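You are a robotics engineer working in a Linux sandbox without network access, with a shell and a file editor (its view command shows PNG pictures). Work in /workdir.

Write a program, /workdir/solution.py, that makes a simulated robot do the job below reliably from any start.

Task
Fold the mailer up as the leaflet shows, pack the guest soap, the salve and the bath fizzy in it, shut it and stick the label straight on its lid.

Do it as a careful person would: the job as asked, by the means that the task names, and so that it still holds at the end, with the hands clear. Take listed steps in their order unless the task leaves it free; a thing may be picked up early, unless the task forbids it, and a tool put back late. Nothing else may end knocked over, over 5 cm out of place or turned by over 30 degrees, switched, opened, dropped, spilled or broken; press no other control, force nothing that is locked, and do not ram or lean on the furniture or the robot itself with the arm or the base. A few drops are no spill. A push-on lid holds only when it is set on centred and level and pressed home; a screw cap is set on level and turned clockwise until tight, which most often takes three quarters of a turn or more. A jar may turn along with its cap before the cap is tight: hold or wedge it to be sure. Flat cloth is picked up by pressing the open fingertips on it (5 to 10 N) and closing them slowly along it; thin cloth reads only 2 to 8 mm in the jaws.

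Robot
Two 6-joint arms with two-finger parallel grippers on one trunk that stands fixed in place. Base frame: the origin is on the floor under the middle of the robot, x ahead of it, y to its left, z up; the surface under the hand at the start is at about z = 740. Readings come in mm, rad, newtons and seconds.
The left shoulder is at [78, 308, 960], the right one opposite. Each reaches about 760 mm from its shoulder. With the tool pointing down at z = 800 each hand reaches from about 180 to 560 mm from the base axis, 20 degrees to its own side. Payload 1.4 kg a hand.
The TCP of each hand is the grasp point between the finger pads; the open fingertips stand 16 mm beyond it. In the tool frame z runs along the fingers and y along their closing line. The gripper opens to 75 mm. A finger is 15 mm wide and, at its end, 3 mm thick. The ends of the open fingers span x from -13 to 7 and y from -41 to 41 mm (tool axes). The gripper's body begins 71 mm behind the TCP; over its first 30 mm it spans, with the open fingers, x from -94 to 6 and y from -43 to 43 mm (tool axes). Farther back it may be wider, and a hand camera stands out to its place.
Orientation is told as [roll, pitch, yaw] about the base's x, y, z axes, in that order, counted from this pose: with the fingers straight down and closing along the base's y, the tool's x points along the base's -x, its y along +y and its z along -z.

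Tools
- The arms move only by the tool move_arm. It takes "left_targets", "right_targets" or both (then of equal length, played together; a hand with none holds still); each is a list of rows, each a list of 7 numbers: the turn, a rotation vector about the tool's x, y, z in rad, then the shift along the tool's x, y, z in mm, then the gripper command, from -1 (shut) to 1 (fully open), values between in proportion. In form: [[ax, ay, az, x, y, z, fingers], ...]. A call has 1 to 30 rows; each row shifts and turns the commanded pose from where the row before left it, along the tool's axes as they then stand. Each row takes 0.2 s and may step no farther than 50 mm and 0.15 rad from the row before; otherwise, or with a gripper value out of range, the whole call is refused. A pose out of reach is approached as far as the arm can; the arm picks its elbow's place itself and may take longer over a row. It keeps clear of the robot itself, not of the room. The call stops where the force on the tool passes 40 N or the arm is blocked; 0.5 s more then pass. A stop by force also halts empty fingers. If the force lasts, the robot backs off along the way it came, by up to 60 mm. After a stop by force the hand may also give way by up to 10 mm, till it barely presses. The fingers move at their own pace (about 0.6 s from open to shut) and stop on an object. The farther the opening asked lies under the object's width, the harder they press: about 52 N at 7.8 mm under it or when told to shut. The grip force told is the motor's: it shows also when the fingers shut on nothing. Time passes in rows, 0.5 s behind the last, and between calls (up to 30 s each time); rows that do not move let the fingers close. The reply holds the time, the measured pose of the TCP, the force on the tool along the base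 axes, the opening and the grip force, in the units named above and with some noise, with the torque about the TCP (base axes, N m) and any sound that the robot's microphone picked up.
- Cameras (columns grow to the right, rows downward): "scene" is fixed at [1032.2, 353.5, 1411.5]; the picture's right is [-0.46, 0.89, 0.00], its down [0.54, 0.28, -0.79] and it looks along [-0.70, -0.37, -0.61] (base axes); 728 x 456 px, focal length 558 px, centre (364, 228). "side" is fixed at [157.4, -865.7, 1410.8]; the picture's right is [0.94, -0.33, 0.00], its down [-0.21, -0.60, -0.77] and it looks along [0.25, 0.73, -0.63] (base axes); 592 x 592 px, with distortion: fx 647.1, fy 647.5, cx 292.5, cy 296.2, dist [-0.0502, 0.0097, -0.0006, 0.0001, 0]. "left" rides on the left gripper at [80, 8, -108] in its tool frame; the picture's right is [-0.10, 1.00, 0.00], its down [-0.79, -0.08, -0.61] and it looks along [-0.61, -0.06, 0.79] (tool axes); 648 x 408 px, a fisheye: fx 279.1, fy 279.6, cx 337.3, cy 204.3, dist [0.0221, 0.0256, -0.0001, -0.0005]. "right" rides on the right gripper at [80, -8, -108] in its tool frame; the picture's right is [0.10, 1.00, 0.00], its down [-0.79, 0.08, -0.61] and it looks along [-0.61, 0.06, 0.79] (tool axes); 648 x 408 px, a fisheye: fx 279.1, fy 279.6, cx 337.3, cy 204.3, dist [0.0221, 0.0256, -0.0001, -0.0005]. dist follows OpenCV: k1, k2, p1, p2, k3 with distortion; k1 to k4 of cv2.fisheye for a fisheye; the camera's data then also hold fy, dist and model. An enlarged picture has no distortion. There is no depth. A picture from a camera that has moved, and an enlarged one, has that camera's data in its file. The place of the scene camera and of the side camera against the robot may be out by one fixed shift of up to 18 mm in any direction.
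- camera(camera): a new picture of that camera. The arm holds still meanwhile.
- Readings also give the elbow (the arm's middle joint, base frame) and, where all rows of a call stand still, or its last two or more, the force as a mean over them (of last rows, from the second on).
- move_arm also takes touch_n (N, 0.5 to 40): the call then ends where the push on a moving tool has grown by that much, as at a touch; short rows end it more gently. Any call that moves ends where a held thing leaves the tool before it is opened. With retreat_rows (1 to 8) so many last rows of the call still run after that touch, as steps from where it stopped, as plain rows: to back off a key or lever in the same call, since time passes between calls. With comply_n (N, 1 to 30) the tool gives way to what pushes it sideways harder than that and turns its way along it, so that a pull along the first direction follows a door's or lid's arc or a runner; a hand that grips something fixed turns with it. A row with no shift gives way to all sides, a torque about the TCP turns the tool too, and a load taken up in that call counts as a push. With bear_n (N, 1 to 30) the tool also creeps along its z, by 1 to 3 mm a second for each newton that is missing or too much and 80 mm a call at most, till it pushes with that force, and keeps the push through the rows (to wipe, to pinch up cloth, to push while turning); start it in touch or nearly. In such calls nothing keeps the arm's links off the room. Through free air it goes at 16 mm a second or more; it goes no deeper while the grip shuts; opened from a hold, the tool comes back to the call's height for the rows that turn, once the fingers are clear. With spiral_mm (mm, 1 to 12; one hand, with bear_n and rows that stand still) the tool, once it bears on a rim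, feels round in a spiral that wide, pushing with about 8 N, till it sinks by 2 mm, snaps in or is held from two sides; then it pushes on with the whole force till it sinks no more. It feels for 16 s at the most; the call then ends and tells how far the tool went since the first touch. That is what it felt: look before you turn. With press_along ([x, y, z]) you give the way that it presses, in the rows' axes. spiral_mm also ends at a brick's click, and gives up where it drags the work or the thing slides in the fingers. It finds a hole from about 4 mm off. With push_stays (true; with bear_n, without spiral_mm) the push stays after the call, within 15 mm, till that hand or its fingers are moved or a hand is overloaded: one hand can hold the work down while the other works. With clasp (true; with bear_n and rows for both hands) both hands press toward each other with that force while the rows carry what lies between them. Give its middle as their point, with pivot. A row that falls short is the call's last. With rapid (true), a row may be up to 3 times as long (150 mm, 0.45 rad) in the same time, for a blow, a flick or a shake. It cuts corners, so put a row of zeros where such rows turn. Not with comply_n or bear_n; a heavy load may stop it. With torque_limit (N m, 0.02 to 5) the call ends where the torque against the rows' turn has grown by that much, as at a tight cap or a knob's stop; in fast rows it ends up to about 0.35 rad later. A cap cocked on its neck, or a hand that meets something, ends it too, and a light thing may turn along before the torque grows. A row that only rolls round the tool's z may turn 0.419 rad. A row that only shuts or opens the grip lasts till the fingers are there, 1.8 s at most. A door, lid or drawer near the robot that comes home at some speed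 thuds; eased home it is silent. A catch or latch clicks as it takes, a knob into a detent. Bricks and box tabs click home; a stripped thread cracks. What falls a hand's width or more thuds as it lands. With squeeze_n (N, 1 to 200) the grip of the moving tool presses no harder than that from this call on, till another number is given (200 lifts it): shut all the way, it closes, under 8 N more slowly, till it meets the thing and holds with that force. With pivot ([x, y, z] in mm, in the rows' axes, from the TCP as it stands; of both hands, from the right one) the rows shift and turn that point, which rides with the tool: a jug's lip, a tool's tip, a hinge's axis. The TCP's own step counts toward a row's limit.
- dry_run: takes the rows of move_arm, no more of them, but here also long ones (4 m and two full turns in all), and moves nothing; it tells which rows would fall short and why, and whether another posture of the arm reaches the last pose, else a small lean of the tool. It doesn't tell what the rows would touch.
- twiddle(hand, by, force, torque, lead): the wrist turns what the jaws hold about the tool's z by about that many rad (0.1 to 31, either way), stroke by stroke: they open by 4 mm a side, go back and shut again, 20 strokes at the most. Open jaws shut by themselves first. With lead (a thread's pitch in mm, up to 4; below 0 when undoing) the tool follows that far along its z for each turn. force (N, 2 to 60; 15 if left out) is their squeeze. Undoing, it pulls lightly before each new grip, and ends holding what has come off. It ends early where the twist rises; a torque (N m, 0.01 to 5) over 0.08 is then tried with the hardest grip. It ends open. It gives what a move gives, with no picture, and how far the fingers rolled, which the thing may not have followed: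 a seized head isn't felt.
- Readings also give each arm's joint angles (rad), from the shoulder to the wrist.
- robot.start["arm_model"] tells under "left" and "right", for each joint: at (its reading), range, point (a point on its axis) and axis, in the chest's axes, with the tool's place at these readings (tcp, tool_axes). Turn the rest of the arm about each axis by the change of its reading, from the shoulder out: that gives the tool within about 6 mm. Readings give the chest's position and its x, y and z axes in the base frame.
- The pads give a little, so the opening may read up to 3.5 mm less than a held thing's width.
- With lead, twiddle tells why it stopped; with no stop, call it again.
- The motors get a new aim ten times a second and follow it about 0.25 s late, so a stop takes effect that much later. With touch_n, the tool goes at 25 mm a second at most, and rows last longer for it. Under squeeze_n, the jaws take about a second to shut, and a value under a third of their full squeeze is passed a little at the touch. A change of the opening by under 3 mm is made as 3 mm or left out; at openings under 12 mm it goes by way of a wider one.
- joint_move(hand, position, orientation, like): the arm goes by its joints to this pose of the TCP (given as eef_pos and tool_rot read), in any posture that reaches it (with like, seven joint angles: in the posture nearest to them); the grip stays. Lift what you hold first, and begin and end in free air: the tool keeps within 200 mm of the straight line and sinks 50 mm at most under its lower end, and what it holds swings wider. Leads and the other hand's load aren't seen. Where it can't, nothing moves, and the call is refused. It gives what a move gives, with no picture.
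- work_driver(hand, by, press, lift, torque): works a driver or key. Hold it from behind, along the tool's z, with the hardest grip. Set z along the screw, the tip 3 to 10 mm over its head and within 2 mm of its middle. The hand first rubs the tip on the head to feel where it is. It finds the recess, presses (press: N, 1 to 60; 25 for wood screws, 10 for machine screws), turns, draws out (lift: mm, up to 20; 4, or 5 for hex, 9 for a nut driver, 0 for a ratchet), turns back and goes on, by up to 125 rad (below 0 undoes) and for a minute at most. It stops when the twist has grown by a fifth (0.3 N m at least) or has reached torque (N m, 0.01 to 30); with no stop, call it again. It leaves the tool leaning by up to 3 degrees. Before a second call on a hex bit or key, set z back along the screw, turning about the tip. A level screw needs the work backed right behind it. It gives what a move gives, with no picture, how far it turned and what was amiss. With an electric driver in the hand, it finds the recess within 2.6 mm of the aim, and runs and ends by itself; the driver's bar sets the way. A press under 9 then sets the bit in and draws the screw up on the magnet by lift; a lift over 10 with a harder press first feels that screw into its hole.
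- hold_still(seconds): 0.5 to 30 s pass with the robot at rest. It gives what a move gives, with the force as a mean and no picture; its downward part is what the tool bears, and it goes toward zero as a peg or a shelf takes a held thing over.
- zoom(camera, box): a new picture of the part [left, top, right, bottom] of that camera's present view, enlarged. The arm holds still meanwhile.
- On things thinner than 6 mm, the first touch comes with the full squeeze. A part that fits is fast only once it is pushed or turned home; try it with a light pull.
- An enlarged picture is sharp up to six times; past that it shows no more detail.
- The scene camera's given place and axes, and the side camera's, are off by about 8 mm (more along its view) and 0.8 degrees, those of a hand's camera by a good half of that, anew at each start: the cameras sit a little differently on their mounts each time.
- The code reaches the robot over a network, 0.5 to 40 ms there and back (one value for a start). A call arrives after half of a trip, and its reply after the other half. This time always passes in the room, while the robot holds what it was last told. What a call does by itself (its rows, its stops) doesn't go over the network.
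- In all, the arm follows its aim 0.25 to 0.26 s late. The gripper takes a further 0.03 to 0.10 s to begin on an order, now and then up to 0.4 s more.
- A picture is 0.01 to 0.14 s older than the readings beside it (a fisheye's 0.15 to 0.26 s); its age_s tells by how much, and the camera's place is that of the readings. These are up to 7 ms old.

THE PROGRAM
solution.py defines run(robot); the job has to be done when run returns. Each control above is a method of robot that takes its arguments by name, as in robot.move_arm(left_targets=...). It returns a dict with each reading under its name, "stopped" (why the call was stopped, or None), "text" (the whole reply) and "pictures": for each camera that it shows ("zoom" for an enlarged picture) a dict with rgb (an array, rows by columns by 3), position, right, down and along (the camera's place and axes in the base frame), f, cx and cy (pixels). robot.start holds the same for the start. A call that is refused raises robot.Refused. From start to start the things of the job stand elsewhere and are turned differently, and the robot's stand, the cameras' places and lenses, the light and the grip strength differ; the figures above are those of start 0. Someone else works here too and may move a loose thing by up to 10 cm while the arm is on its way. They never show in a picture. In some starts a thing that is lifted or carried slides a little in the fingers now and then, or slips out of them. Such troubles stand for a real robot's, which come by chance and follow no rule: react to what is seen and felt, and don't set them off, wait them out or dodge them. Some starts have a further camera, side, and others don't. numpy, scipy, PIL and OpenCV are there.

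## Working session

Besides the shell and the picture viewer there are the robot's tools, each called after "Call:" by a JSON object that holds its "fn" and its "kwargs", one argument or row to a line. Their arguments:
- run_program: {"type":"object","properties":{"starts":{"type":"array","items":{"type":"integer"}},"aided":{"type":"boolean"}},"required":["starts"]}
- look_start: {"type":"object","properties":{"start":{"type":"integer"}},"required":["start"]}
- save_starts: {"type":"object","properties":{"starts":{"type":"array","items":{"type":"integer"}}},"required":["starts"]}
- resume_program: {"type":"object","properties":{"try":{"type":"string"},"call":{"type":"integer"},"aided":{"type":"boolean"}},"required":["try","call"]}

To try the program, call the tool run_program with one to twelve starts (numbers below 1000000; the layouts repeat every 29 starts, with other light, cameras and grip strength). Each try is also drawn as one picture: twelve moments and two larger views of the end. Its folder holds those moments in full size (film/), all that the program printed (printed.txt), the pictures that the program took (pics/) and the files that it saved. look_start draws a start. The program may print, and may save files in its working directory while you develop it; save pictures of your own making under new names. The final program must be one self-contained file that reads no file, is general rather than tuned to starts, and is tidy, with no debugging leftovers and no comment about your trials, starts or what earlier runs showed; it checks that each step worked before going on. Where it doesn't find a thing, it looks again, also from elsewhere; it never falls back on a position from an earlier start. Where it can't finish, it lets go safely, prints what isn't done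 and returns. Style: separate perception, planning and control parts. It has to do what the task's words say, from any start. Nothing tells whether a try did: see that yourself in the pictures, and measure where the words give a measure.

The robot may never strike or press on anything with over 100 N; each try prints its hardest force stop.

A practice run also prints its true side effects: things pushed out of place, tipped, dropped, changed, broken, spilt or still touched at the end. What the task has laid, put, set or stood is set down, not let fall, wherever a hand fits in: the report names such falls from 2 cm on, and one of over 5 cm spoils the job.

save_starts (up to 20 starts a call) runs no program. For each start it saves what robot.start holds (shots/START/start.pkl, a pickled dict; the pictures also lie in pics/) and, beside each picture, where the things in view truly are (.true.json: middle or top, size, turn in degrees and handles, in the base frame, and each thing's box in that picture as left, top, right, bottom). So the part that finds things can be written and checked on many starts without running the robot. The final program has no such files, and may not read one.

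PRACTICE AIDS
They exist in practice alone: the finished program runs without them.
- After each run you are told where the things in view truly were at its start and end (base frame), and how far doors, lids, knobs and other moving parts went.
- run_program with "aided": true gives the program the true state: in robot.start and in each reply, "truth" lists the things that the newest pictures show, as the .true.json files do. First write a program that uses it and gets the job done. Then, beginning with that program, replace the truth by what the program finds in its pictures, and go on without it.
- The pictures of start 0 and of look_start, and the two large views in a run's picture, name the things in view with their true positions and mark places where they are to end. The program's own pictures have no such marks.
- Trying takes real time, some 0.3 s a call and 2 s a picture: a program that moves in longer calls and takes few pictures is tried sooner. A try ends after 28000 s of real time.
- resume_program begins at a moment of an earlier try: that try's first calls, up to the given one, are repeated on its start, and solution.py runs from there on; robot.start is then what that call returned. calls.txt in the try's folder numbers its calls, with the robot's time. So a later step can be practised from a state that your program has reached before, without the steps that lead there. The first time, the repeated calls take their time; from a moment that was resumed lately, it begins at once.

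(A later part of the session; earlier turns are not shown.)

```bash
cd /workdir && ./sum.sh 111 | cut -c1-130
```

```text
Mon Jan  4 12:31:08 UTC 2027
126 MISHAP raise_walls INJECTED in set_back_wall
126 MISHAP fold_left_ears INJECTED in fold_ears
126 MISHAP fold_left_side INJECTED in let_go
126 MISHAP pack INJECTED in set_down
126 MISHAP fold_flaps INJECTED in fold_flap
126 MISHAP shut_lid INJECTED in shut_lid
126 MISHAP roll_tuck_in an arm's way is blocked
126 MISHAP roll_tuck_in an arm's way is blocked
126 FAILED shut the lid an arm's way is blocked
126    !![749] stopped in row 22 (right hand): the force on the tool passed its limit at 48 N (the readings are from after the sto
126    !![751] stopped in row 5 (right hand): the force on the tool passed its limit at 49 N (the readings are from after the stop
126    !![753] the right wrist leant on something, up to 40 N | stopped in row 6 (right hand): the force on the tool passed its li
126    !! refused joint_move it found no way there; nothing moved
126    !! refused joint_move it found no way there; nothing moved
126    !![759] right hand out of reach, approached as far as the arm can: row 4 (row 4: the arm would meet the robot's body; short
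126    !![761] right hand out of reach, approached as far as the arm can: row 1 (row 1: the arm would meet the robot's body; short
126    !![771] stopped in row 22 (right hand): the force on the tool passed its limit at 43 N (the readings are from after the sto
126     route pinch_flap right 10 6,-57,-52 0.0s
126    !![773] stopped in row 5 (right hand): the force on the tool passed its limit at 54 N (the readings are from after the stop
126    !![775] stopped in row 6 (right hand): the force on the tool passed its limit at 47 N (the readings are from after the stop
126    !![782] right hand out of reach, approached as far as the arm can: row 4 (row 4: the arm would meet the robot's body; short
126    !![784] right hand out of reach, approached as far as the arm can: row 1 (row 1: the arm would meet the robot's body; short
131 MISHAP raise_walls INJECTED in pinned
131 MISHAP fold_right_side INJECTED in raise_side
131 MISHAP fold_right_ears the back wall doesn't stand up straight
131 MISHAP fold_right_ears the back wall doesn't stand up straight
131 FAILED fold its ears and right side the back wall doesn't stand up straight
135 MISHAP raise_walls INJECTED in catch_wall
135 MISHAP fold_right_ears INJECTED in fold_ears
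135 MISHAP fold_left_side INJECTED in raise_side
135 MISHAP pack INJECTED in set_down
135 MISHAP fold_flaps INJECTED in let_go
135 MISHAP roll_tuck_in INJECTED in release_flap
135    !![719] left hand out of reach, approached as far as the arm can: row 5 (row 5: the arm would meet the robot's body; short 
135    !![721] left hand out of reach, approached as far as the arm can: row 1 (row 1: the arm would meet the robot's body; short 
135    !![723] left hand out of reach, approached as far as the arm can: row 1 (row 1: the arm would meet the robot's body; short 
145 MISHAP raise_walls INJECTED in catch_wall
145 MISHAP fold_right_side INJECTED in raise_side
145 MISHAP fold_right_side the right wing was missed
145 MISHAP fold_right_side the right wing was missed
145 FAILED fold its ears and right side the right wing was missed
146 MISHAP raise_walls INJECTED in heave
146 MISHAP raise_walls the lid's flap was missed
146 MISHAP fold_right_ears INJECTED in leave_front_wall
146 MISHAP fold_left_side INJECTED in roll_side
146 MISHAP pack INJECTED in set_down
146 MISHAP fold_flaps INJECTED in pinch_flap
146 MISHAP roll_tuck_in INJECTED in release_flap
146    !![801] left hand out of reach, approached as far as the arm can: row 6 (row 6: the arm would meet the robot's body; short 
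146    !![803] left hand out of reach, approached as far as the arm can: row 1 (row 1: the arm would meet the robot's body; short 
147 MISHAP raise_walls INJECTED in pinned
147 MISHAP fold_right_ears INJECTED in fold_ears
147 MISHAP fold_left_side INJECTED in roll_side
147 MISHAP pack INJECTED in set_down
147 MISHAP fold_flaps INJECTED in fold_flap
147 MISHAP roll_tuck_in INJECTED in roll_tuck_in
147 MISHAP roll_tuck_in an arm's way is blocked
147 MISHAP roll_tuck_in the right flap was missed
147 FAILED shut the lid the right flap was missed
147     route pinch_flap right 17 146,9,14 0.2s
147    !![808] stopped in row 28 (right hand): the force on the tool passed its limit at 40 N (the readings are from after the sto
147    !![816] stopped in row 5 (right hand): the force on the tool passed its limit at 40 N (the readings are from after the stop
147    !! refused joint_move it found no way there; nothing moved
147    !![817] stopped in row 3 (right hand): the force on the tool passed its limit at 50 N (the readings are from after the stop
147    !![819] stopped in row 4 (right hand): the force on the tool passed its limit at 56 N (the readings are from after the stop
147    !![826] right hand out of reach, approached as far as the arm can: row 7 (row 7: the arm would meet the robot's body; short
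148 MISHAP fold_right_ears INJECTED in take_front_wall
148 MISHAP fold_left_side INJECTED in hold_side
148 MISHAP pack INJECTED in set_down
148 MISHAP fold_flaps INJECTED in hold_side
148 MISHAP shut_lid INJECTED in shut_lid
148 MISHAP roll_tuck_in an arm's way is blocked
148 MISHAP roll_tuck_in an arm's way is blocked
148 FAILED shut the lid an arm's way is blocked
148    !![635] right hand out of reach, approached as far as the arm can: row 25 (row 25: the arm would meet the robot's body; sho
148    !![637] right hand out of reach, approached as far as the arm can: row 1 (row 1: the arm would meet the robot's body; short
148    !![639] right hand out of reach, approached as far as the arm can: row 1 (row 1: the arm would meet the robot's body; short
148    !![641] right hand out of reach, approached as far as the arm can: row 1 (row 1: the arm would meet the robot's body; short
148    !![643] right hand out of reach, approached as far as the arm can: row 1 (row 1: the arm would meet the robot's body; short
148    !![645] right hand out of reach, approached as far as the arm can: row 1 (row 1: the arm would meet the robot's body; short
148    !![647] right hand out of reach, approached as far as the arm can: row 1 (row 1: the arm would meet the robot's body; short
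148    !![649] right hand out of reach, approached as far as the arm can: row 1 (row 1: the arm would meet the robot's body; short
148    !![651] right hand out of reach, approached as far as the arm can: row 1 (row 1: the arm would meet the robot's body; short
148    !![653] right hand out of reach, approached as far as the arm can: row 1 (row 1: the arm would meet the robot's body; short
148    !![655] right hand out of reach, approached as far as the arm can: row 1 (row 1: the arm would meet the robot's body; short
148    !![657] right hand out of reach, approached as far as the arm can: row 1 (row 1: the arm would meet the robot's body; short
148    !![659] right hand out of reach, approached as far as the arm can: row 1 (row 1: the arm would meet the robot's body; short
148    !![661] right hand out of reach, approached as far as the arm can: row 1 (row 1: the arm would meet the robot's body; short
148    !![663] right hand out of reach, approached as far as the arm can: row 1 (row 1: the arm would meet the robot's body; short
148    !![665] right hand out of reach, approached as far as the arm can: row 1 (row 1: the arm would meet the robot's body; short
148    !![667] right hand out of reach, approached as far as the arm can: row 1 (row 1: the arm would meet the robot's body; short
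148    !![669] right hand out of reach, approached as far as the arm can: row 1 (row 1: the arm would meet the robot's body; short
148    !! refused joint_move it found no way there; nothing moved
148    !![670] right hand out of reach, approached as far as the arm can: row 1 (row 1: the arm would meet the robot's body; short
148    !! refused joint_move it found no way there; nothing moved
148    !![671] right hand out of reach, approached as far as the arm can: row 1 (row 1: the arm would meet the robot's body; short
148    !! refused joint_move it found no way there; nothing moved
148    !![672] right hand out of reach, approached as far as the arm can: row 1 (row 1: the arm would meet the robot's body; short
148    !! refused joint_move it found no way there; nothing moved
148    !![673] right hand out of reach, approached as far as the arm can: row 1 (row 1: the arm would meet the robot's body; short
148    !! refused joint_move it found no way there; nothing moved
148    !![674] right hand out of reach, approached as far as the arm can: row 1 (row 1: the arm would meet the robot's body; short
148    !! refused joint_move it found no way there; nothing moved
148    !![675] right hand out of reach, approached as far as the arm can: row 1 (row 1: the arm would meet the robot's body; short
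148    !! refused joint_move it found no way there; nothing moved
148    !![676] right hand out of reach, approached as far as the arm can: row 1 (row 1: the arm would meet the robot's body; short
148    !! refused joint_move it found no way there; nothing moved
148    !![677] right hand out of reach, approached as far as the arm can: row 1 (row 1: the arm would meet the robot's body; short
148    !! refused joint_move it found no way there; nothing moved
148    !![678] right hand out of reach, approached as far as the arm can: row 1 (row 1: the arm would meet the robot's body; short
148    !! refused joint_move it found no way there; nothing moved
148    !![679] right hand out of reach, approached as far as the arm can: row 1 (row 1: the arm would meet the robot's body; short
148    !! refused joint_move it found no way there; nothing moved
148    !![680] right hand out of reach, approached as far as the arm can: row 1 (row 1: the arm would meet the robot's body; short
148    !! refused joint_move it found no way there; nothing moved
148    !![681] right hand out of reach, approached as far as the arm can: row 1 (row 1: the arm would meet the robot's body; short
148    !! refused joint_move it found no way there; nothing moved
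148    !! refused joint_move it found no way there; nothing moved
148    !![687] right hand out of reach, approached as far as the arm can: row 4 (row 4: the arm would meet the robot's body; short
148    !! refused joint_move it found no way there; nothing moved
148    !![688] right hand out of reach, approached as far as the arm can: row 1 (row 1: the arm would meet the robot's body; short
148    !! refused joint_move it found no way there; nothing moved
148    !! refused joint_move it found no way there; nothing moved
148    !![698] right hand out of reach, approached as far as the arm can: row 26 (row 26: the arm would meet the robot's body; sho
148    !![700] right hand out of reach, approached as far as the arm can: row 1 (row 1: the arm would meet the robot's body; short
148    !![702] right hand out of reach, approached as far as the arm can: row 1 (row 1: the arm would meet the robot's body; short
148    !![704] right hand out of reach, approached as far as the arm can: row 1 (row 1: the arm would meet the robot's body; short
148    !![706] right hand out of reach, approached as far as the arm can: row 1 (row 1: the arm would meet the robot's body; short
148    !![708] right hand out of reach, approached as far as the arm can: row 1 (row 1: the arm would meet the robot's body; short
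148    !![710] right hand out of reach, approached as far as the arm can: row 1 (row 1: the arm would meet the robot's body; short
148    !![712] right hand out of reach, approached as far as the arm can: row 1 (row 1: the arm would meet the robot's body; short
148    !![714] right hand out of reach, approached as far as the arm can: row 1 (row 1: the arm would meet the robot's body; short
148    !![716] right hand out of reach, approached as far as the arm can: row 1 (row 1: the arm would meet the robot's body; short
148    !![718] right hand out of reach, approached as far as the arm can: row 1 (row 1: the arm would meet the robot's body; short
148    !![720] right hand out of reach, approached as far as the arm can: row 1 (row 1: the arm would meet the robot's body; short
148    !![722] right hand out of reach, approached as far as the arm can: row 1 (row 1: the arm would meet the robot's body; short
148    !![724] right hand out of reach, approached as far as the arm can: row 1 (row 1: the arm would meet the robot's body; short
148    !![726] right hand out of reach, approached as far as the arm can: row 1 (row 1: the arm would meet the robot's body; short
148    !![728] right hand out of reach, approached as far as the arm can: row 1 (row 1: the arm would meet the robot's body; short
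148    !![730] right hand out of reach, approached as far as the arm can: row 1 (row 1: the arm would meet the robot's body; short
148    !![732] right hand out of reach, approached as far as the arm can: row 1 (row 1: the arm would meet the robot's body; short
148    !![734] right hand out of reach, approached as far as the arm can: row 1 (row 1: the arm would meet the robot's body; short
148    !! refused joint_move it found no way there; nothing moved
148    !![735] right hand out of reach, approached as far as the arm can: row 1 (row 1: the arm would meet the robot's body; short
148    !! refused joint_move it found no way there; nothing moved
148    !![736] right hand out of reach, approached as far as the arm can: row 1 (row 1: the arm would meet the robot's body; short
148    !! refused joint_move it found no way there; nothing moved
148    !![737] right hand out of reach, approached as far as the arm can: row 1 (row 1: the arm would meet the robot's body; short
148    !! refused joint_move it found no way there; nothing moved
148    !![738] right hand out of reach, approached as far as the arm can: row 1 (row 1: the arm would meet the robot's body; short
148    !! refused joint_move it found no way there; nothing moved
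148    !![739] right hand out of reach, approached as far as the arm can: row 1 (row 1: the arm would meet the robot's body; short
148    !! refused joint_move it found no way there; nothing moved
148    !![740] right hand out of reach, approached as far as the arm can: row 1 (row 1: the arm would meet the robot's body; short
148    !! refused joint_move it found no way there; nothing moved
148    !![741] right hand out of reach, approached as far as the arm can: row 1 (row 1: the arm would meet the robot's body; short
148    !! refused joint_move it found no way there; nothing moved
148    !![742] right hand out of reach, approached as far as the arm can: row 1 (row 1: the arm would meet the robot's body; short
148    !! refused joint_move it found no way there; nothing moved
148    !![743] right hand out of reach, approached as far as the arm can: row 1 (row 1: the arm would meet the robot's body; short
148    !! refused joint_move it found no way there; nothing moved
148    !![744] right hand out of reach, approached as far as the arm can: row 1 (row 1: the arm would meet the robot's body; short
148    !! refused joint_move it found no way there; nothing moved
148    !![745] right hand out of reach, approached as far as the arm can: row 1 (row 1: the arm would meet the robot's body; short
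148    !! refused joint_move it found no way there; nothing moved
148    !! refused joint_move it found no way there; nothing moved
148    !![751] right hand out of reach, approached as far as the arm can: row 5 (row 5: the arm would meet the robot's body; short
148    !![752] the right forearm leant on something, up to 14 N
148    !![753] right hand out of reach, approached as far as the arm can: row 1 (row 1: the arm would meet the robot's body; short
148    !![754] the right forearm leant on something, up to 15 N
149 MISHAP raise_walls INJECTED in leave_front_wall
149 MISHAP raise_walls the front wall was missed
149 MISHAP raise_walls the front wall was missed
149 FAILED raise its front and back walls the front wall was missed
150 MISHAP raise_walls INJECTED in take_flap
150 MISHAP fold_left_ears INJECTED in fold_ears
150 MISHAP fold_left_side INJECTED in raise_side
150 MISHAP pack INJECTED in set_down
150 MISHAP fold_flaps INJECTED in carry
150 MISHAP roll_tuck_in INJECTED in release_flap
150    !![442] left hand out of reach, approached as far as the arm can: row 6 (row 6: joint 4 at its end (1 is at the shoulder); 
150    !![707] left hand out of reach, approached as far as the arm can: row 6 (row 6: the arm would meet the robot's body; short 
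150    !![709] left hand out of reach, approached as far as the arm can: row 1 (row 1: the arm would meet the robot's body; short 
151 MISHAP raise_walls INJECTED in pinned
151 MISHAP raise_walls the lid's flap was missed
151 MISHAP fold_left_ears INJECTED in fold_left_ears
151 MISHAP fold_left_side INJECTED in roll_side
151 MISHAP pack INJECTED in set_down
151 MISHAP fold_flaps INJECTED in fold_flap
151 MISHAP roll_tuck_in INJECTED in release_flap
151    !![805] left hand out of reach, approached as far as the arm can: row 6 (row 6: the arm would meet the robot's body; short 
151    !![807] left hand out of reach, approached as far as the arm can: row 1 (row 1: the arm would meet the robot's body; short 
135 [21.2  2.9  1. ]  146 [22.  3.  0.]  150 [23.2 -2.8  1. ]  151 [21.6  3.4  0. ]  
```

```bash
cd /workdir
cat > sum.sh <<'E'
#!/bin/bash
# sum.sh RUN : outcome, warnings (4 per start at most) and label place of each start
cd /workdir; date; for d in runs/$1_start*; do grep -a "FAILED\|MISHAP" $d/log.txt | grep -av INJECTED | sed "s#^#${d:14} #" | cut -c1-120; grep -a '!!\|  route' $d/log.txt | grep -av "heard: click\|held thing left" | head -4 | sed "s#^ *#${d:14} #; s/, approached as far as the arm can: row [0-9]*//; s/the force on the tool passed its limit at//; s/(the readings.*//" | cut -c1-130; done; ./py tmp/p4.py $1 | cut -d"[" -f1,2 | cut -c10- | tr '\n' ' '
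E
grep -ah "observe set_back_wall" runs/111_start*/log.txt | sed 's/.*moved//; s/ *[0-9.]*s$//; s/pitch/p/; s/roll/r/; s/back/b/' | paste - - ; grep -ah "observe check_walls" runs/111_start*/log.txt | grep -ao "front=[^ ]*" | sort | uniq -c | awk '{printf "%s×%s ",$2,$1}' | sed 's/front=//g'; grep -a -B4 "flap was missed" runs/111_start151/log.txt | cut -c1-140
```

```text
 -5,1,2 p=6(8) r=-0 b=39(42) rf=60(59)	 -16,-11,1 p=8(7) r=-1 b=50(50) rf=19(18)
 9,-4,-1 p=7(7) r=-1 b=60(60) rf=2(2)	 -5,-2,1 p=6(7) r=-1 b=48(48) rf=44(44)
 3,-7,-2 p=5(5) r=-1 b=61(61) rf=1(1)	 -4,-5,0 p=7(6) r=-1 b=44(43) rf=51(50)
 -1,-5,-0 p=6(5) r=-1 b=63(62) rf=5(4)	 -6,-9,-0 p=7(7) r=-1 b=41(40) rf=53(53)
 -3,-0,1 p=7(6) r=-0 b=61(58) rf=9(10)	 -6,1,3 p=5(6) r=-0 b=41(42) rf=49(50)
 -9,-6,0 p=5(5) r=-1 b=48(48) rf=29(30)	 7,-5,-1 p=5(4) r=-2 b=61(60) rf=3(3)
 -5,-1,2 p=5(6) r=-1 b=48(49) rf=34(34)	 4,-4,-2 p=5(6) r=-1 b=60(62) rf=1(1)
 -2,1,2 p=6(8) r=-1 b=49(51) rf=35(34)	 2,-8,-1 p=6(6) r=-0 b=59(60) rf=2(1)
 -4,-1,1 p=5(8) r=-1 b=49(51) rf=31(32)	 4,-6,-2 p=6(6) r=-1 b=62(62) rf=1(1)
 -4,-4,-0 p=6(7) r=-2 b=46(46) rf=41(42)	 3,-6,-1 p=5(5) r=-2 b=61(62) rf=4(3)
 -6,-3,1 p=6(6) r=-0 b=39(39) rf=59(58)	 -3,-8,-0 p=7(7) r=-1 b=42(41) rf=58(58)
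 -3,-2,1 p=6(6) r=-1 b=62(61) rf=10(9)	
85(88)×1 86(87)×2 86(88)×2 87(87)×2 87(88)×5 88(87)×1 88(88)×10 88(89)×7 89(89)×7 #183 t258 set_back_wall R(91,123,104) F(3,2,2) g51.3 | rf=58 lid=1 back=39 | off -6,-1,2 z7 tilt6
#188   observe set_back_wall None 355,-76,-88 moved -6,-3,1 pitch=6(6) roll=-0 back=39(39) rf=59(58)   0.8s
    plan_second_heave ((56, 32, 50), (116, -7, 50), (80, -13, 50)) 0.3s
#189 t262 set_back_wall R(105,116,106) F(1,-6,0) g0.0 | rf=38 | off -2,3,1 z7 tilt6
MISHAP raise_walls the lid's flap was missed
```

```bash
cd /workdir && ./lg.sh 111 147 roll_tuck_in | head -9 | cut -c1-135; cat > tmp/e.py <<'E'
from rep import *
rep('src/45_folds.py','def plan_second_heave(room, hand, box):','def plan_second_heave(room, hand, box, first=56):','start, bent, slack = (56, flap, slant)','start, bent, slack = (first, flap, slant)')
J='src/60_job.py'
rep(J,'''            if attempt and self.angles["right flap"] < 8 + 3 * attempt:
                break
            start, bent, slack = plan_second_heave(self.room, "right", self.box)
''','''            slope = self.angles["back"] - self.angles["pitch"]
            if attempt and self.angles["right flap"] < 8 + 3 * attempt:
                break
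            start, bent, slack = plan_second_heave(self.room, "right", self.box, min(slope + 11, 56))
''','''        if self.angles["right outer"] < 20:
            self.fold_ears("right", OVERFOLD)
''','''        if self.angles["right outer"] > 20:
            self.flatten_wing("right")
        self.fold_ears("right", OVERFOLD)
''','''    def fold_right_ears(self):
''','''    def flatten_wing(self, hand):
        """A wing that is up already would be in the way of the work on the ears."""
        with self.pinned(hand, [(135, 0)], [self.last[OTHER[hand]]]):
            self.rig.wait(2 * SETTING_TIME)
        self.angles[f"{hand} outer"] = 10

    def fold_right_ears(self):
''','''        if not self.holds("left"):
            self.pinch_flap("right")''','''        if not self.holds("left") and self.angles["lid"] < 9:
            self.pinch_flap("right")''','''            raise Failure("a flap is in the tuck's way")
        self.release_flap("left")
''','''            raise Failure("a flap is in the tuck's way")
        if self.holds("left"):
            self.release_flap("left")
''')
rep('src/55_worker.py','''        for attempt in attempts("an arm's way is blocked"):
''','''        for hand, goal in goals.items():
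            require(self.room.free(hand, arm_balls(hand, joint_angles(hand, goal))) > -25, "an arm has no room for its work")
        for attempt in attempts("an arm's way is blocked"):
''')
E
PYTHONPATH=. python tmp/e.py; cat > tmp/u6.py <<'E'
from vw import *
for s in (135,146,148,151):
    j=ck(f'/workdir/runs/111_start{s}/ck_roll_tuck_in.pkl')
    print(place_of(j.box).round(),[[round(min(j.room.margin(h,j.box@x.pose) for x in for_hand(h,with_lid(l,square_flap(91))))) for l in (0,5,10,20)] for h in HANDS],[round(min(j.room.margin('right',j.box@x.pose) for x in with_lid(l,roll_tuck()))) for l in (0,10,20,30)])
E
./py tmp/u6.py
```

```text
===== roll_tuck_in call 785
#792   observe roll_tuck_in right 427,-62,-82 moved 0,3,0   
#793 roll_tuck_in R(35,51,136) F(3,-9,2) g35.4 | lf=88 tuck=141 lid=2 | off 1,1,2 z2 tilt1
MISHAP roll_tuck_in INJECTED in roll_tuck_in
#793 at L(-88,29,97) F(-2,-1,2) g2.2 R(35,51,136) F(3,-9,2) g35.4 | off 1,1,2 z2 tilt1
#798 let_go R(44,45,210) F(1,-4,-4) g59.4 | tuck=72 | off 1,4,4 z1 tilt1
#799 let_go L(-89,-18,138) F(3,2,-4) g26.2 | lid=5 | off 1,4,4
#806   observe  None 432,-65,-79 moved 3,5,3 lid=8 tuck=70  
----- roll_tuck_in again
[390. -20. -88.] [[17, -8, -20, -81], [24, 10, -25, -100]] [74, 106, 94, 68]
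[381.   2. -89.] [[22, 6, -7, -94], [19, 4, -9, -93]] [74, 106, 101, 76]
[383.  -8. -88.] [[20, 1, -8, -89], [20, 6, -18, -97]] [74, 106, 97, 71]
[385.  -7. -90.] [[22, 5, -3, -89], [20, 5, -13, -95]] [74, 106, 99, 74]
```

```bash
cd /workdir && cat > tmp/e.py <<'E'
from rep import *
rep('src/45_folds.py','def square_flap(angle):','def square_flap(angle, lid=0.0):','holding_flap(89, angle, 15, 30).but((0, -8, -22))','holding_flap(89, angle, 15 + lid, 30).but((0, -8, lid / 2 - 22))',
 '''    return [around.but(back=55), around, around.but(opening=0.0)]


def roll_tuck''','''    return with_lid(lid, [around.but(back=55), around, around.but(opening=0.0)])


def roll_tuck''')
J='src/60_job.py'
rep(J,'with_lid(self.angles["lid"], square_flap(self.flap_angle))','square_flap(self.flap_angle, self.angles["lid"])',
 ''' and self.angles["lid"] < 9:''',':','''        if self.holds("left"):
            self.release_flap("left")
''','''        self.release_flap("left")
''')
rep('tmp/u6.py','with_lid(l,square_flap(91))','square_flap(91,l)')
E
PYTHONPATH=. python tmp/e.py; python build.py; ./py tmp/u6.py; cat > exp/f1.py <<'E'
_gb=Worker.go_both
def run(robot):
    job=begin(robot); K={'roll_tuck_in':3,'fold_right_side':6+2*(job.better_place("right side","left side") is not None) if job.next=='fold_right_side' else 0}; K=[K[job.next]]
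    def go_both(job,*a,**k):
        _gb(job,*a,**k)
        K[0]-=1
        if K[0]==0 and job.next!='fold_right_side': raise Failure('INJECTED in '+where())
    Worker.go_both=go_both
    _rs=Job.raise_side
    def rs(job,h):
        _rs(job,h); Job.raise_side=_rs; raise Failure('INJECTED')
    Job.raise_side=rs
    steps(job,{'roll_tuck_in':'stick_label','fold_right_side':'fold_left_side'}[job.next])
E
python build.py exp/f1.py runs/111_start150/ck_fold_right_side.pkl
```

```text
[390. -20. -88.] [[17, 13, 9, 1], [24, 22, 19, 13]] [74, 106, 94, 68]
[381.   2. -89.] [[22, 19, 17, 11], [19, 17, 14, 8]] [74, 106, 101, 76]
[383.  -8. -88.] [[20, 18, 16, 10], [20, 17, 15, 9]] [74, 106, 97, 71]
[385.  -7. -90.] [[22, 20, 17, 11], [20, 18, 15, 9]] [74, 106, 99, 74]
resume at call 368
```

```bash
cd /workdir && cat > exp/f1.py <<'E'
def run(robot):
    job=begin(robot)
    if min(np.linalg.norm(tbox(job)[:2]-p) for p in ((268,-75),(287,-198),(417,-44)))<2:
        _rs=Job.raise_side; _gb=Worker.go_both
        def raise_side(job,h):
            _rs(job,h); Job.raise_side=_rs; raise Failure('INJECTED')
        def go_both(job,*a,**k):
            _gb(job,*a,**k)
            if job.now=='shut_lid': Worker.go_both=_gb; raise Failure('INJECTED')
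        Job.raise_side=raise_side; Worker.go_both=go_both
    steps(job)
E
python build.py exp/f1.py
```

```text
(no output)
```

Call:
{"fn": "run_program", "kwargs": {
  "starts": [20,21,22,23,24,25,26,27,28,126,131,148],
  "aided": true
}}

```text
start 20: the program ran to its end; ended at 895 s after 603 calls; force stops 0; side effects: none; picture: runs/112_start20/film.png
truly, at the start (base frame, mm): mailer middle [368.0, -17.0, 741.0], turned -105.0 degrees; guest soap middle [515.0, 324.0, 757.0], turned -102.0 degrees; mailer inside top [372.0, -18.0, 743.0], turned -105.0 degrees; salve middle [457.0, 375.0, 756.0], turned -110.0 degrees; bath fizzy middle [394.0, 323.0, 756.0], turned 75.0 degrees; label middle [527.0, -415.0, 815.0], turned -97.0 degrees; body lotion bottle middle [249.0, 666.0, 842.0], turned 0.0 degrees; body lotion bottle middle [132.0, 661.0, 842.0], turned 1.0 degrees; mailer right front ear middle [255.0, -111.0, 741.0], turned to -0.0 degrees (shut 90.0, open 0.0); body lotion bottle middle [367.0, 664.0, 842.0], turned 1.0 degrees; body wash bottle middle [249.0, 668.0, 1155.0], turned 3.0 degrees; body lotion bottle middle [309.0, 706.0, 842.0], turned 7.0 degrees; mailer front wall middle [286.0, 5.0, 741.0], turned to 0.0 degrees (shut 90.0, open 0.0); mailer right outer wall middle [335.0, -140.0, 741.0], turned to -0.0 degrees (shut 90.0, open 0.0); body wash bottle middle [133.0, 669.0, 1155.0], turned 0.0 degrees; mailer right wall top middle [326.0, -172.0, 741.0], turned to 0.0 degrees (shut 90.0, open 0.0)
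truly, at the end (base frame, mm): mailer middle [377.0, -4.0, 741.0], turned -93.0 degrees; label middle [380.0, -27.0, 799.0], turned -92.0 degrees; mailer right wall top middle [373.0, -99.0, 800.0], turned to 82.2 degrees (shut 90.0, open 0.0); gift order tray middle [462.0, 339.0, 747.0], turned -105.0 degrees; mailer left wall top middle [381.0, 91.0, 800.0], turned to 80.6 degrees (shut 90.0, open 0.0); mailer right front ear middle [341.0, -98.0, 770.0], turned to 89.5 degrees (shut 90.0, open 0.0); mailer right outer wall middle [373.0, -103.0, 771.0], turned to 89.6 degrees (shut 90.0, open 0.0); mailer right inner wall middle [373.0, -96.0, 772.0], turned to 97.1 degrees (shut 90.0, open 0.0); mailer left front ear middle [350.0, 92.0, 770.0], turned to 89.5 degrees (shut 90.0, open 0.0); mailer right lid wing middle [373.0, -91.0, 776.0], turned to 91.0 degrees (shut 90.0, open 0.0); mailer left outer wall middle [382.0, 94.0, 771.0], turned to 89.6 degrees (shut 90.0, open 0.0); mailer left inner wall middle [381.0, 87.0, 772.0], turned to 98.6 degrees (shut 90.0, open 0.0); mailer left lid wing middle [381.0, 83.0, 776.0], turned to 89.9 degrees (shut 90.0, open 0.0); label feeder middle [564.0, -419.0, 777.0], turned -97.0 degrees; mailer lid middle [377.0, -4.0, 797.0], turned to 91.1 degrees (shut 90.0, open 0.0); mailer front wall middle [320.0, -2.0, 770.0], turned to 89.1 degrees (shut 90.0, open 0.0)
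truly, parts that move: mailer right front ear turns from 90 (shut) to 0 (open) degrees: -0 at the start, -0 to 156 on the way, 89.5 at the end; mailer front wall turns from 90 (shut) to 0 (open) degrees: 0 at the start, 0 to 96.1 on the way, 89.1 at the end; mailer right outer wall turns from 90 (shut) to 0 (open) degrees: -0 at the start, -6.6 to 90.4 on the way, 89.6 at the end; mailer right wall top turns from 90 (shut) to 0 (open) degrees: 0 at the start, -2 to 99.4 on the way, 82.2 at the end; mailer right inner wall turns from 90 (shut) to 0 (open) degrees: 0 at the start, -1.4 to 105.4 on the way, 97.1 at the end; mailer left front ear turns from 90 (shut) to 0 (open) degrees: -0 at the start, -0 to 141.5 on the way, 89.5 at the end; mailer left inner wall turns from 90 (shut) to 0 (open) degrees: 0 at the start, -0.7 to 109.7 on the way, 98.6 at the end; mailer right back ear turns from 90 (shut) to 0 (open) degrees: 0 at the start, 0 to 135 on the way, 89.5 at the end

start 21: the program ran to its end; ended at 1158 s after 770 calls; force stops 0; side effects: none; picture: runs/112_start21/film.png
truly, at the start (base frame, mm): mailer middle [272.0, -73.0, 741.0], turned -116.0 degrees; guest soap middle [321.0, 336.0, 757.0], turned 75.0 degrees; mailer inside top [275.0, -75.0, 743.0], turned -116.0 degrees; salve middle [377.0, 282.0, 756.0], turned 67.0 degrees; bath fizzy middle [442.0, 330.0, 756.0], turned -108.0 degrees; label middle [431.0, -492.0, 815.0], turned -60.0 degrees; mailer back wall middle [349.0, -110.0, 741.0], turned to -0.0 degrees (shut 90.0, open 0.0); gift order tray middle [373.0, 318.0, 747.0], turned 72.0 degrees; mailer lid middle [425.0, -146.0, 741.0], turned to -0.0 degrees (shut 90.0, open 0.0); mailer right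 back ear middle [296.0, -218.0, 741.0], turned to 0.0 degrees (shut 90.0, open 0.0); mailer left inner wall middle [354.0, 100.0, 741.0], turned to 0.0 degrees (shut 90.0, open 0.0); mailer left back ear middle [399.0, -2.0, 741.0], turned to 0.0 degrees (shut 90.0, open 0.0); mailer right outer wall middle [217.0, -188.0, 741.0], turned to -0.0 degrees (shut 90.0, open 0.0); mailer front wall middle [195.0, -37.0, 741.0], turned to 0.0 degrees (shut 90.0, open 0.0); mailer left outer wall middle [327.0, 42.0, 741.0], turned to -0.0 degrees (shut 90.0, open 0.0); mailer left wall top middle [340.0, 71.0, 741.0], turned to 0.0 degrees (shut 90.0, open 0.0)
truly, at the end (base frame, mm): mailer middle [417.0, 2.0, 741.0], turned -79.0 degrees; mailer inside top [421.0, 3.0, 743.0], turned -79.0 degrees; label middle [420.0, -15.0, 799.0], turned -79.0 degrees; gift order tray middle [373.0, 318.0, 747.0], turned 71.0 degrees; mailer left wall top middle [399.0, 96.0, 800.0], turned to 82.0 degrees (shut 90.0, open 0.0); label feeder middle [464.0, -473.0, 777.0], turned -60.0 degrees; mailer left outer wall middle [398.0, 99.0, 771.0], turned to 89.6 degrees (shut 90.0, open 0.0); mailer right wall top middle [435.0, -91.0, 800.0], turned to 81.7 degrees (shut 90.0, open 0.0); mailer left inner wall middle [400.0, 92.0, 772.0], turned to 97.2 degrees (shut 90.0, open 0.0); mailer left lid wing middle [401.0, 88.0, 776.0], turned to 89.1 degrees (shut 90.0, open 0.0); mailer left back ear middle [429.0, 102.0, 769.0], turned to 89.5 degrees (shut 90.0, open 0.0); mailer right outer wall middle [436.0, -94.0, 771.0], turned to 89.6 degrees (shut 90.0, open 0.0); mailer right inner wall middle [434.0, -87.0, 772.0], turned to 97.5 degrees (shut 90.0, open 0.0); mailer right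 lid wing middle [434.0, -83.0, 776.0], turned to 90.9 degrees (shut 90.0, open 0.0); body lotion bottle middle [333.0, 611.0, 842.0], turned -2.0 degrees; mailer right back ear middle [465.0, -85.0, 769.0], turned to 89.5 degrees (shut 90.0, open 0.0)
truly, parts that move: mailer back wall turns from 90 (shut) to 0 (open) degrees: -0 at the start, -0 to 91.3 on the way, 91.3 at the end; mailer lid turns from 90 (shut) to 0 (open) degrees: -0 at the start, -1.1 to 91.1 on the way, 91.1 at the end; mailer right back ear turns from 90 (shut) to 0 (open) degrees: 0 at the start, -0.1 to 135.4 on the way, 89.5 at the end; mailer left inner wall turns from 90 (shut) to 0 (open) degrees: 0 at the start, -1.4 to 110.4 on the way, 97.2 at the end; mailer left back ear turns from 90 (shut) to 0 (open) degrees: 0 at the start, 0 to 129.2 on the way, 89.5 at the end; mailer right outer wall turns from 90 (shut) to 0 (open) degrees: -0 at the start, -6.4 to 90.4 on the way, 89.6 at the end; mailer front wall turns from 90 (shut) to 0 (open) degrees: 0 at the start, 0 to 96.4 on the way, 89.2 at the end; mailer left outer wall turns from 90 (shut) to 0 (open) degrees: -0 at the start, -5.7 to 90.4 on the way, 89.6 at the end

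start 22: the program ran to its end; ended at 926 s after 613 calls; force stops 0; side effects: none; picture: runs/112_start22/film.png
truly, at the start (base frame, mm): mailer middle [371.0, -162.0, 741.0], turned -90.0 degrees; guest soap middle [388.0, 293.0, 757.0], turned 50.0 degrees; mailer inside top [375.0, -162.0, 743.0], turned -90.0 degrees; salve middle [416.0, 221.0, 756.0], turned 42.0 degrees; bath fizzy middle [496.0, 237.0, 756.0], turned -133.0 degrees; label middle [455.0, -401.0, 815.0], turned -117.0 degrees; mailer front wall middle [286.0, -162.0, 741.0], turned to 0.0 degrees (shut 90.0, open 0.0); mailer left front ear middle [287.0, -42.0, 741.0], turned to -0.0 degrees (shut 90.0, open 0.0); mailer left inner wall middle [372.0, 29.0, 741.0], turned to 0.0 degrees (shut 90.0, open 0.0); mailer left outer wall middle [372.0, -35.0, 741.0], turned to -0.0 degrees (shut 90.0, open 0.0); mailer left wall top middle [372.0, -3.0, 741.0], turned to 0.0 degrees (shut 90.0, open 0.0); mailer back wall middle [457.0, -163.0, 741.0], turned to -0.0 degrees (shut 90.0, open 0.0); mailer right front ear middle [287.0, -282.0, 741.0], turned to -0.0 degrees (shut 90.0, open 0.0); mailer left back ear middle [456.0, -43.0, 741.0], turned to 0.0 degrees (shut 90.0, open 0.0); mailer right outer wall middle [371.0, -290.0, 741.0], turned to -0.0 degrees (shut 90.0, open 0.0); gift order tray middle [428.0, 256.0, 747.0], turned 47.0 degrees
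truly, at the end (base frame, mm): mailer middle [379.0, -11.0, 741.0], turned -89.0 degrees; label middle [379.0, -32.0, 799.0], turned -89.0 degrees; gift order tray middle [429.0, 256.0, 747.0], turned 47.0 degrees; mailer right wall top middle [381.0, -106.0, 800.0], turned to 82.2 degrees (shut 90.0, open 0.0); mailer right outer wall middle [381.0, -109.0, 771.0], turned to 89.6 degrees (shut 90.0, open 0.0); mailer right inner wall middle [381.0, -102.0, 772.0], turned to 97.0 degrees (shut 90.0, open 0.0); label feeder middle [488.0, -418.0, 777.0], turned -117.0 degrees; mailer right lid wing middle [381.0, -97.0, 776.0], turned to 90.6 degrees (shut 90.0, open 0.0); mailer left wall top middle [377.0, 85.0, 800.0], turned to 80.9 degrees (shut 90.0, open 0.0); mailer left front ear middle [345.0, 84.0, 770.0], turned to 89.5 degrees (shut 90.0, open 0.0); mailer left outer wall middle [377.0, 88.0, 771.0], turned to 89.6 degrees (shut 90.0, open 0.0); mailer left inner wall middle [377.0, 81.0, 772.0], turned to 98.3 degrees (shut 90.0, open 0.0); mailer left lid wing middle [377.0, 77.0, 776.0], turned to 89.0 degrees (shut 90.0, open 0.0); body lotion bottle middle [317.0, 614.0, 842.0], turned 1.0 degrees; body wash bottle middle [318.0, 618.0, 1155.0], turned -3.0 degrees; body lotion bottle middle [199.0, 616.0, 842.0], turned 0.0 degrees
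truly, parts that move: mailer front wall turns from 90 (shut) to 0 (open) degrees: 0 at the start, 0 to 97 on the way, 89.2 at the end; mailer left front ear turns from 90 (shut) to 0 (open) degrees: -0 at the start, -0 to 146.4 on the way, 89.5 at the end; mailer left inner wall turns from 90 (shut) to 0 (open) degrees: 0 at the start, -1.1 to 110.2 on the way, 98.3 at the end; mailer left outer wall turns from 90 (shut) to 0 (open) degrees: -0 at the start, -7.8 to 90.4 on the way, 89.6 at the end; mailer left wall top turns from 90 (shut) to 0 (open) degrees: 0 at the start, -2.3 to 99.2 on the way, 80.9 at the end; mailer back wall turns from 90 (shut) to 0 (open) degrees: -0 at the start, -0 to 91.3 on the way, 91.3 at the end; mailer right front ear turns from 90 (shut) to 0 (open) degrees: -0 at the start, -0 to 155.9 on the way, 89.5 at the end; mailer left back ear turns from 90 (shut) to 0 (open) degrees: 0 at the start, 0 to 131.1 on the way, 89.5 at the end

start 23: the program ran to its end; ended at 898 s after 609 calls; force stops 0; side effects: none; picture: runs/112_start23/film.png
truly, at the start (base frame, mm): mailer middle [333.0, -32.0, 741.0], turned -76.0 degrees; guest soap middle [529.0, 332.0, 757.0], turned 48.0 degrees; mailer inside top [337.0, -31.0, 743.0], turned -76.0 degrees; salve middle [555.0, 259.0, 756.0], turned 40.0 degrees; bath fizzy middle [635.0, 271.0, 756.0], turned -135.0 degrees; label middle [389.0, -414.0, 815.0], turned -85.0 degrees; body wash bottle middle [199.0, 617.0, 1155.0], turned 3.0 degrees; body wash bottle middle [318.0, 618.0, 1155.0], turned -3.0 degrees; body wash bottle middle [259.0, 663.0, 1155.0], turned -1.0 degrees; mailer right outer wall middle [364.0, -155.0, 741.0], turned to -0.0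 degrees (shut 90.0, open 0.0); mailer right front ear middle [281.0, -168.0, 741.0], turned to -0.0 degrees (shut 90.0, open 0.0); mailer front wall middle [251.0, -53.0, 741.0], turned to 0.0 degrees (shut 90.0, open 0.0); body lotion bottle middle [199.0, 616.0, 842.0], turned 0.0 degrees; mailer right wall top middle [372.0, -187.0, 741.0], turned to 0.0 degrees (shut 90.0, open 0.0); body lotion bottle middle [317.0, 614.0, 842.0], turned 1.0 degrees; body wash bottle middle [141.0, 663.0, 1155.0], turned 1.0 degrees
truly, at the end (base frame, mm): mailer middle [383.0, -9.0, 741.0], turned -91.0 degrees; label middle [380.0, -30.0, 799.0], turned -90.0 degrees; label feeder middle [427.0, -411.0, 777.0], turned -85.0 degrees; mailer right wall top middle [381.0, -105.0, 800.0], turned to 79.8 degrees (shut 90.0, open 0.0); mailer right front ear middle [349.0, -104.0, 770.0], turned to 89.5 degrees (shut 90.0, open 0.0); mailer left wall top middle [385.0, 86.0, 800.0], turned to 80.4 degrees (shut 90.0, open 0.0); mailer right outer wall middle [381.0, -108.0, 771.0], turned to 89.6 degrees (shut 90.0, open 0.0); mailer right inner wall middle [381.0, -101.0, 772.0], turned to 99.4 degrees (shut 90.0, open 0.0); mailer right lid wing middle [381.0, -96.0, 776.0], turned to 91.1 degrees (shut 90.0, open 0.0); mailer left front ear middle [353.0, 86.0, 770.0], turned to 89.5 degrees (shut 90.0, open 0.0); mailer left outer wall middle [385.0, 89.0, 771.0], turned to 89.6 degrees (shut 90.0, open 0.0); mailer left inner wall middle [385.0, 82.0, 772.0], turned to 98.8 degrees (shut 90.0, open 0.0); mailer left lid wing middle [385.0, 78.0, 776.0], turned to 89.0 degrees (shut 90.0, open 0.0); body lotion bottle middle [317.0, 614.0, 842.0], turned 1.0 degrees; body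 wash bottle middle [318.0, 618.0, 1155.0], turned -3.0 degrees; gift order tray middle [568.0, 292.0, 747.0], turned 45.0 degrees
truly, parts that move: mailer right outer wall turns from 90 (shut) to 0 (open) degrees: -0 at the start, -3.8 to 90.4 on the way, 89.6 at the end; mailer right front ear turns from 90 (shut) to 0 (open) degrees: -0 at the start, -0 to 154.4 on the way, 89.5 at the end; mailer front wall turns from 90 (shut) to 0 (open) degrees: 0 at the start, 0 to 96 on the way, 89.2 at the end; mailer right wall top turns from 90 (shut) to 0 (open) degrees: 0 at the start, -1.3 to 92.6 on the way, 79.8 at the end; mailer right inner wall turns from 90 (shut) to 0 (open) degrees: 0 at the start, -0.8 to 110.5 on the way, 99.4 at the end; mailer left inner wall turns from 90 (shut) to 0 (open) degrees: 0 at the start, -0.6 to 110.5 on the way, 98.8 at the end; mailer left wall top turns from 90 (shut) to 0 (open) degrees: 0 at the start, -1.1 to 99.3 on the way, 80.4 at the end; mailer left outer wall turns from 90 (shut) to 0 (open) degrees: -0 at the start, -4.1 to 90.4 on the way, 89.6 at the end

start 24: the program ran to its end; ended at 967 s after 641 calls; force stops 0; side effects: none; picture: runs/112_start24/film.png
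truly, at the start (base frame, mm): mailer middle [323.0, -138.0, 741.0], turned -111.0 degrees; guest soap middle [468.0, 243.0, 757.0], turned -169.0 degrees; mailer inside top [327.0, -139.0, 743.0], turned -111.0 degrees; salve middle [492.0, 317.0, 756.0], turned -177.0 degrees; bath fizzy middle [420.0, 354.0, 756.0], turned 8.0 degrees; label middle [377.0, -437.0, 815.0], turned -71.0 degrees; mailer front wall middle [244.0, -107.0, 741.0], turned to 0.0 degrees (shut 90.0, open 0.0); mailer left outer wall middle [369.0, -19.0, 741.0], turned to -0.0 degrees (shut 90.0, open 0.0); mailer back wall middle [403.0, -169.0, 741.0], turned to -0.0 degrees (shut 90.0, open 0.0); mailer left front ear middle [287.0, 4.0, 741.0], turned to -0.0 degrees (shut 90.0, open 0.0); mailer left wall top middle [380.0, 11.0, 741.0], turned to 0.0 degrees (shut 90.0, open 0.0); mailer left back ear middle [445.0, -56.0, 741.0], turned to 0.0 degrees (shut 90.0, open 0.0); mailer left inner wall middle [392.0, 41.0, 741.0], turned to 0.0 degrees (shut 90.0, open 0.0); mailer right outer wall middle [278.0, -257.0, 741.0], turned to -0.0 degrees (shut 90.0, open 0.0); mailer right front ear middle [202.0, -220.0, 741.0], turned to -0.0 degrees (shut 90.0, open 0.0); mailer right back ear middle [359.0, -280.0, 741.0], turned to 0.0 degrees (shut 90.0, open 0.0)
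truly, at the end (base frame, mm): mailer middle [397.0, 1.0, 741.0], turned -86.0 degrees; label middle [399.0, -20.0, 799.0], turned -86.0 degrees; label feeder middle [413.0, -425.0, 777.0], turned -71.0 degrees; gift order tray middle [461.0, 297.0, 747.0], turned -172.0 degrees; mailer left wall top middle [390.0, 96.0, 800.0], turned to 81.2 degrees (shut 90.0, open 0.0); mailer right wall top middle [404.0, -94.0, 800.0], turned to 80.4 degrees (shut 90.0, open 0.0); mailer left outer wall middle [390.0, 99.0, 771.0], turned to 89.6 degrees (shut 90.0, open 0.0); mailer right front ear middle [372.0, -96.0, 769.0], turned to 89.5 degrees (shut 90.0, open 0.0); mailer left inner wall middle [390.0, 92.0, 772.0], turned to 98.0 degrees (shut 90.0, open 0.0); mailer left lid wing middle [391.0, 88.0, 776.0], turned to 89.0 degrees (shut 90.0, open 0.0); mailer right outer wall middle [404.0, -97.0, 771.0], turned to 89.6 degrees (shut 90.0, open 0.0); mailer right inner wall middle [403.0, -90.0, 772.0], turned to 98.8 degrees (shut 90.0, open 0.0); mailer right lid wing middle [403.0, -85.0, 776.0], turned to 91.0 degrees (shut 90.0, open 0.0); body lotion bottle middle [267.0, 614.0, 842.0], turned 1.0 degrees; body lotion bottle middle [384.0, 611.0, 842.0], turned -2.0 degrees; mailer lid middle [397.0, 1.0, 797.0], turned to 91.4 degrees (shut 90.0, open 0.0)
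truly, parts that move: mailer front wall turns from 90 (shut) to 0 (open) degrees: 0 at the start, 0 to 98.6 on the way, 89.4 at the end; mailer left outer wall turns from 90 (shut) to 0 (open) degrees: -0 at the start, -6.2 to 90.4 on the way, 89.6 at the end; mailer back wall turns from 90 (shut) to 0 (open) degrees: -0 at the start, -0 to 91.3 on the way, 91 at the end; mailer left front ear turns from 90 (shut) to 0 (open) degrees: -0 at the start, -0 to 144.5 on the way, 89.5 at the end; mailer left wall top turns from 90 (shut) to 0 (open) degrees: 0 at the start, -1.9 to 99.3 on the way, 81.2 at the end; mailer left back ear turns from 90 (shut) to 0 (open) degrees: 0 at the start, 0 to 133.5 on the way, 89.5 at the end; mailer left inner wall turns from 90 (shut) to 0 (open) degrees: 0 at the start, -1.3 to 110.3 on the way, 98 at the end; mailer right outer wall turns from 90 (shut) to 0 (open) degrees: -0 at the start, -6.1 to 90.4 on the way, 89.6 at the end

start 25: the program ran to its end; ended at 539 s after 391 calls; force stops 0; side effects: none; picture: runs/112_start25/film.png
truly, at the start (base frame, mm): mailer middle [202.0, -131.0, 741.0], turned -95.0 degrees; guest soap middle [456.0, 316.0, 757.0], turned -14.0 degrees; mailer inside top [206.0, -132.0, 743.0], turned -95.0 degrees; salve middle [404.0, 258.0, 756.0], turned -22.0 degrees; bath fizzy middle [453.0, 194.0, 756.0], turned 163.0 degrees; label middle [303.0, -533.0, 815.0], turned -111.0 degrees; body lotion bottle middle [334.0, 561.0, 842.0], turned -2.0 degrees; body lotion bottle middle [217.0, 564.0, 842.0], turned 1.0 degrees; mailer back wall middle [287.0, -139.0, 741.0], turned to -0.0 degrees (shut 90.0, open 0.0); body lotion bottle middle [277.0, 606.0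, 842.0], turned 4.0 degrees; mailer lid middle [371.0, -147.0, 741.0], turned to -0.0 degrees (shut 90.0, open 0.0); body wash bottle middle [218.0, 568.0, 1155.0], turned -3.0 degrees; mailer left back ear middle [297.0, -20.0, 741.0], turned to 0.0 degrees (shut 90.0, open 0.0); mailer left lid wing middle [382.0, -40.0, 741.0], turned to 0.0 degrees (shut 90.0, open 0.0); body wash bottle middle [335.0, 572.0, 1155.0], turned 0.0 degrees; body lotion bottle middle [160.0, 606.0, 842.0], turned 7.0 degrees
truly, at the end (base frame, mm): mailer middle [359.0, -73.0, 741.0], turned -103.0 degrees; guest soap middle [456.0, 316.0, 757.0], turned -14.0 degrees; mailer inside top [363.0, -74.0, 743.0], turned -103.0 degrees; salve middle [404.0, 258.0, 756.0], turned -22.0 degrees; bath fizzy middle [453.0, 194.0, 756.0], turned 163.0 degrees; label middle [303.0, -533.0, 815.0], turned -111.0 degrees; mailer right inner wall middle [316.0, -260.0, 742.0], turned to 0.0 degrees (shut 90.0, open 0.0); mailer right lid wing middle [451.0, -205.0, 836.0], turned to 3.3 degrees (shut 90.0, open 0.0); mailer right front ear middle [263.0, -174.0, 765.0], turned to 0.4 degrees (shut 90.0, open 0.0); mailer right wall top middle [323.0, -229.0, 742.0], turned to -0.0 degrees (shut 90.0, open 0.0); mailer right outer wall middle [330.0, -197.0, 742.0], turned to 0.0 degrees (shut 90.0, open 0.0); mailer right back ear middle [402.0, -206.0, 764.0], turned to 0.0 degrees (shut 90.0, open 0.0); gift order tray middle [440.0, 263.0, 747.0], turned -17.0 degrees; body lotion bottle middle [334.0, 561.0, 842.0], turned -2.0 degrees; body lotion bottle middle [217.0, 564.0, 842.0], turned 1.0 degrees; label feeder middle [338.0, -547.0, 777.0], turned -111.0 degrees
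truly, parts that move: mailer back wall turns from 90 (shut) to 0 (open) degrees: -0 at the start, -0 to 74 on the way, 55.9 at the end; mailer lid turns from 90 (shut) to 0 (open) degrees: -0 at the start, -0.6 to 13.3 on the way, 0 at the end; mailer left back ear turns from 90 (shut) to 0 (open) degrees: 0 at the start, 0 to 0 on the way, 0 at the end; mailer left lid wing turns from 90 (shut) to 0 (open) degrees: 0 at the start, 0 to 0.1 on the way, 0.1 at the end; mailer right back ear turns from 90 (shut) to 0 (open) degrees: 0 at the start, 0 to 0 on the way, 0 at the end; mailer right lid wing turns from 90 (shut) to 0 (open) degrees: 0 at the start, -13.8 to 64.9 on the way, 3.3 at the end; mailer right wall top turns from 90 (shut) to 0 (open) degrees: 0 at the start, -0.1 to 0 on the way, -0 at the end; mailer right inner wall turns from 90 (shut) to 0 (open) degrees: 0 at the start, 0 to 0 on the way, 0 at the end

start 26: the program ran to its end; ended at 897 s after 626 calls; force stops 0; side effects: none; picture: runs/112_start26/film.png
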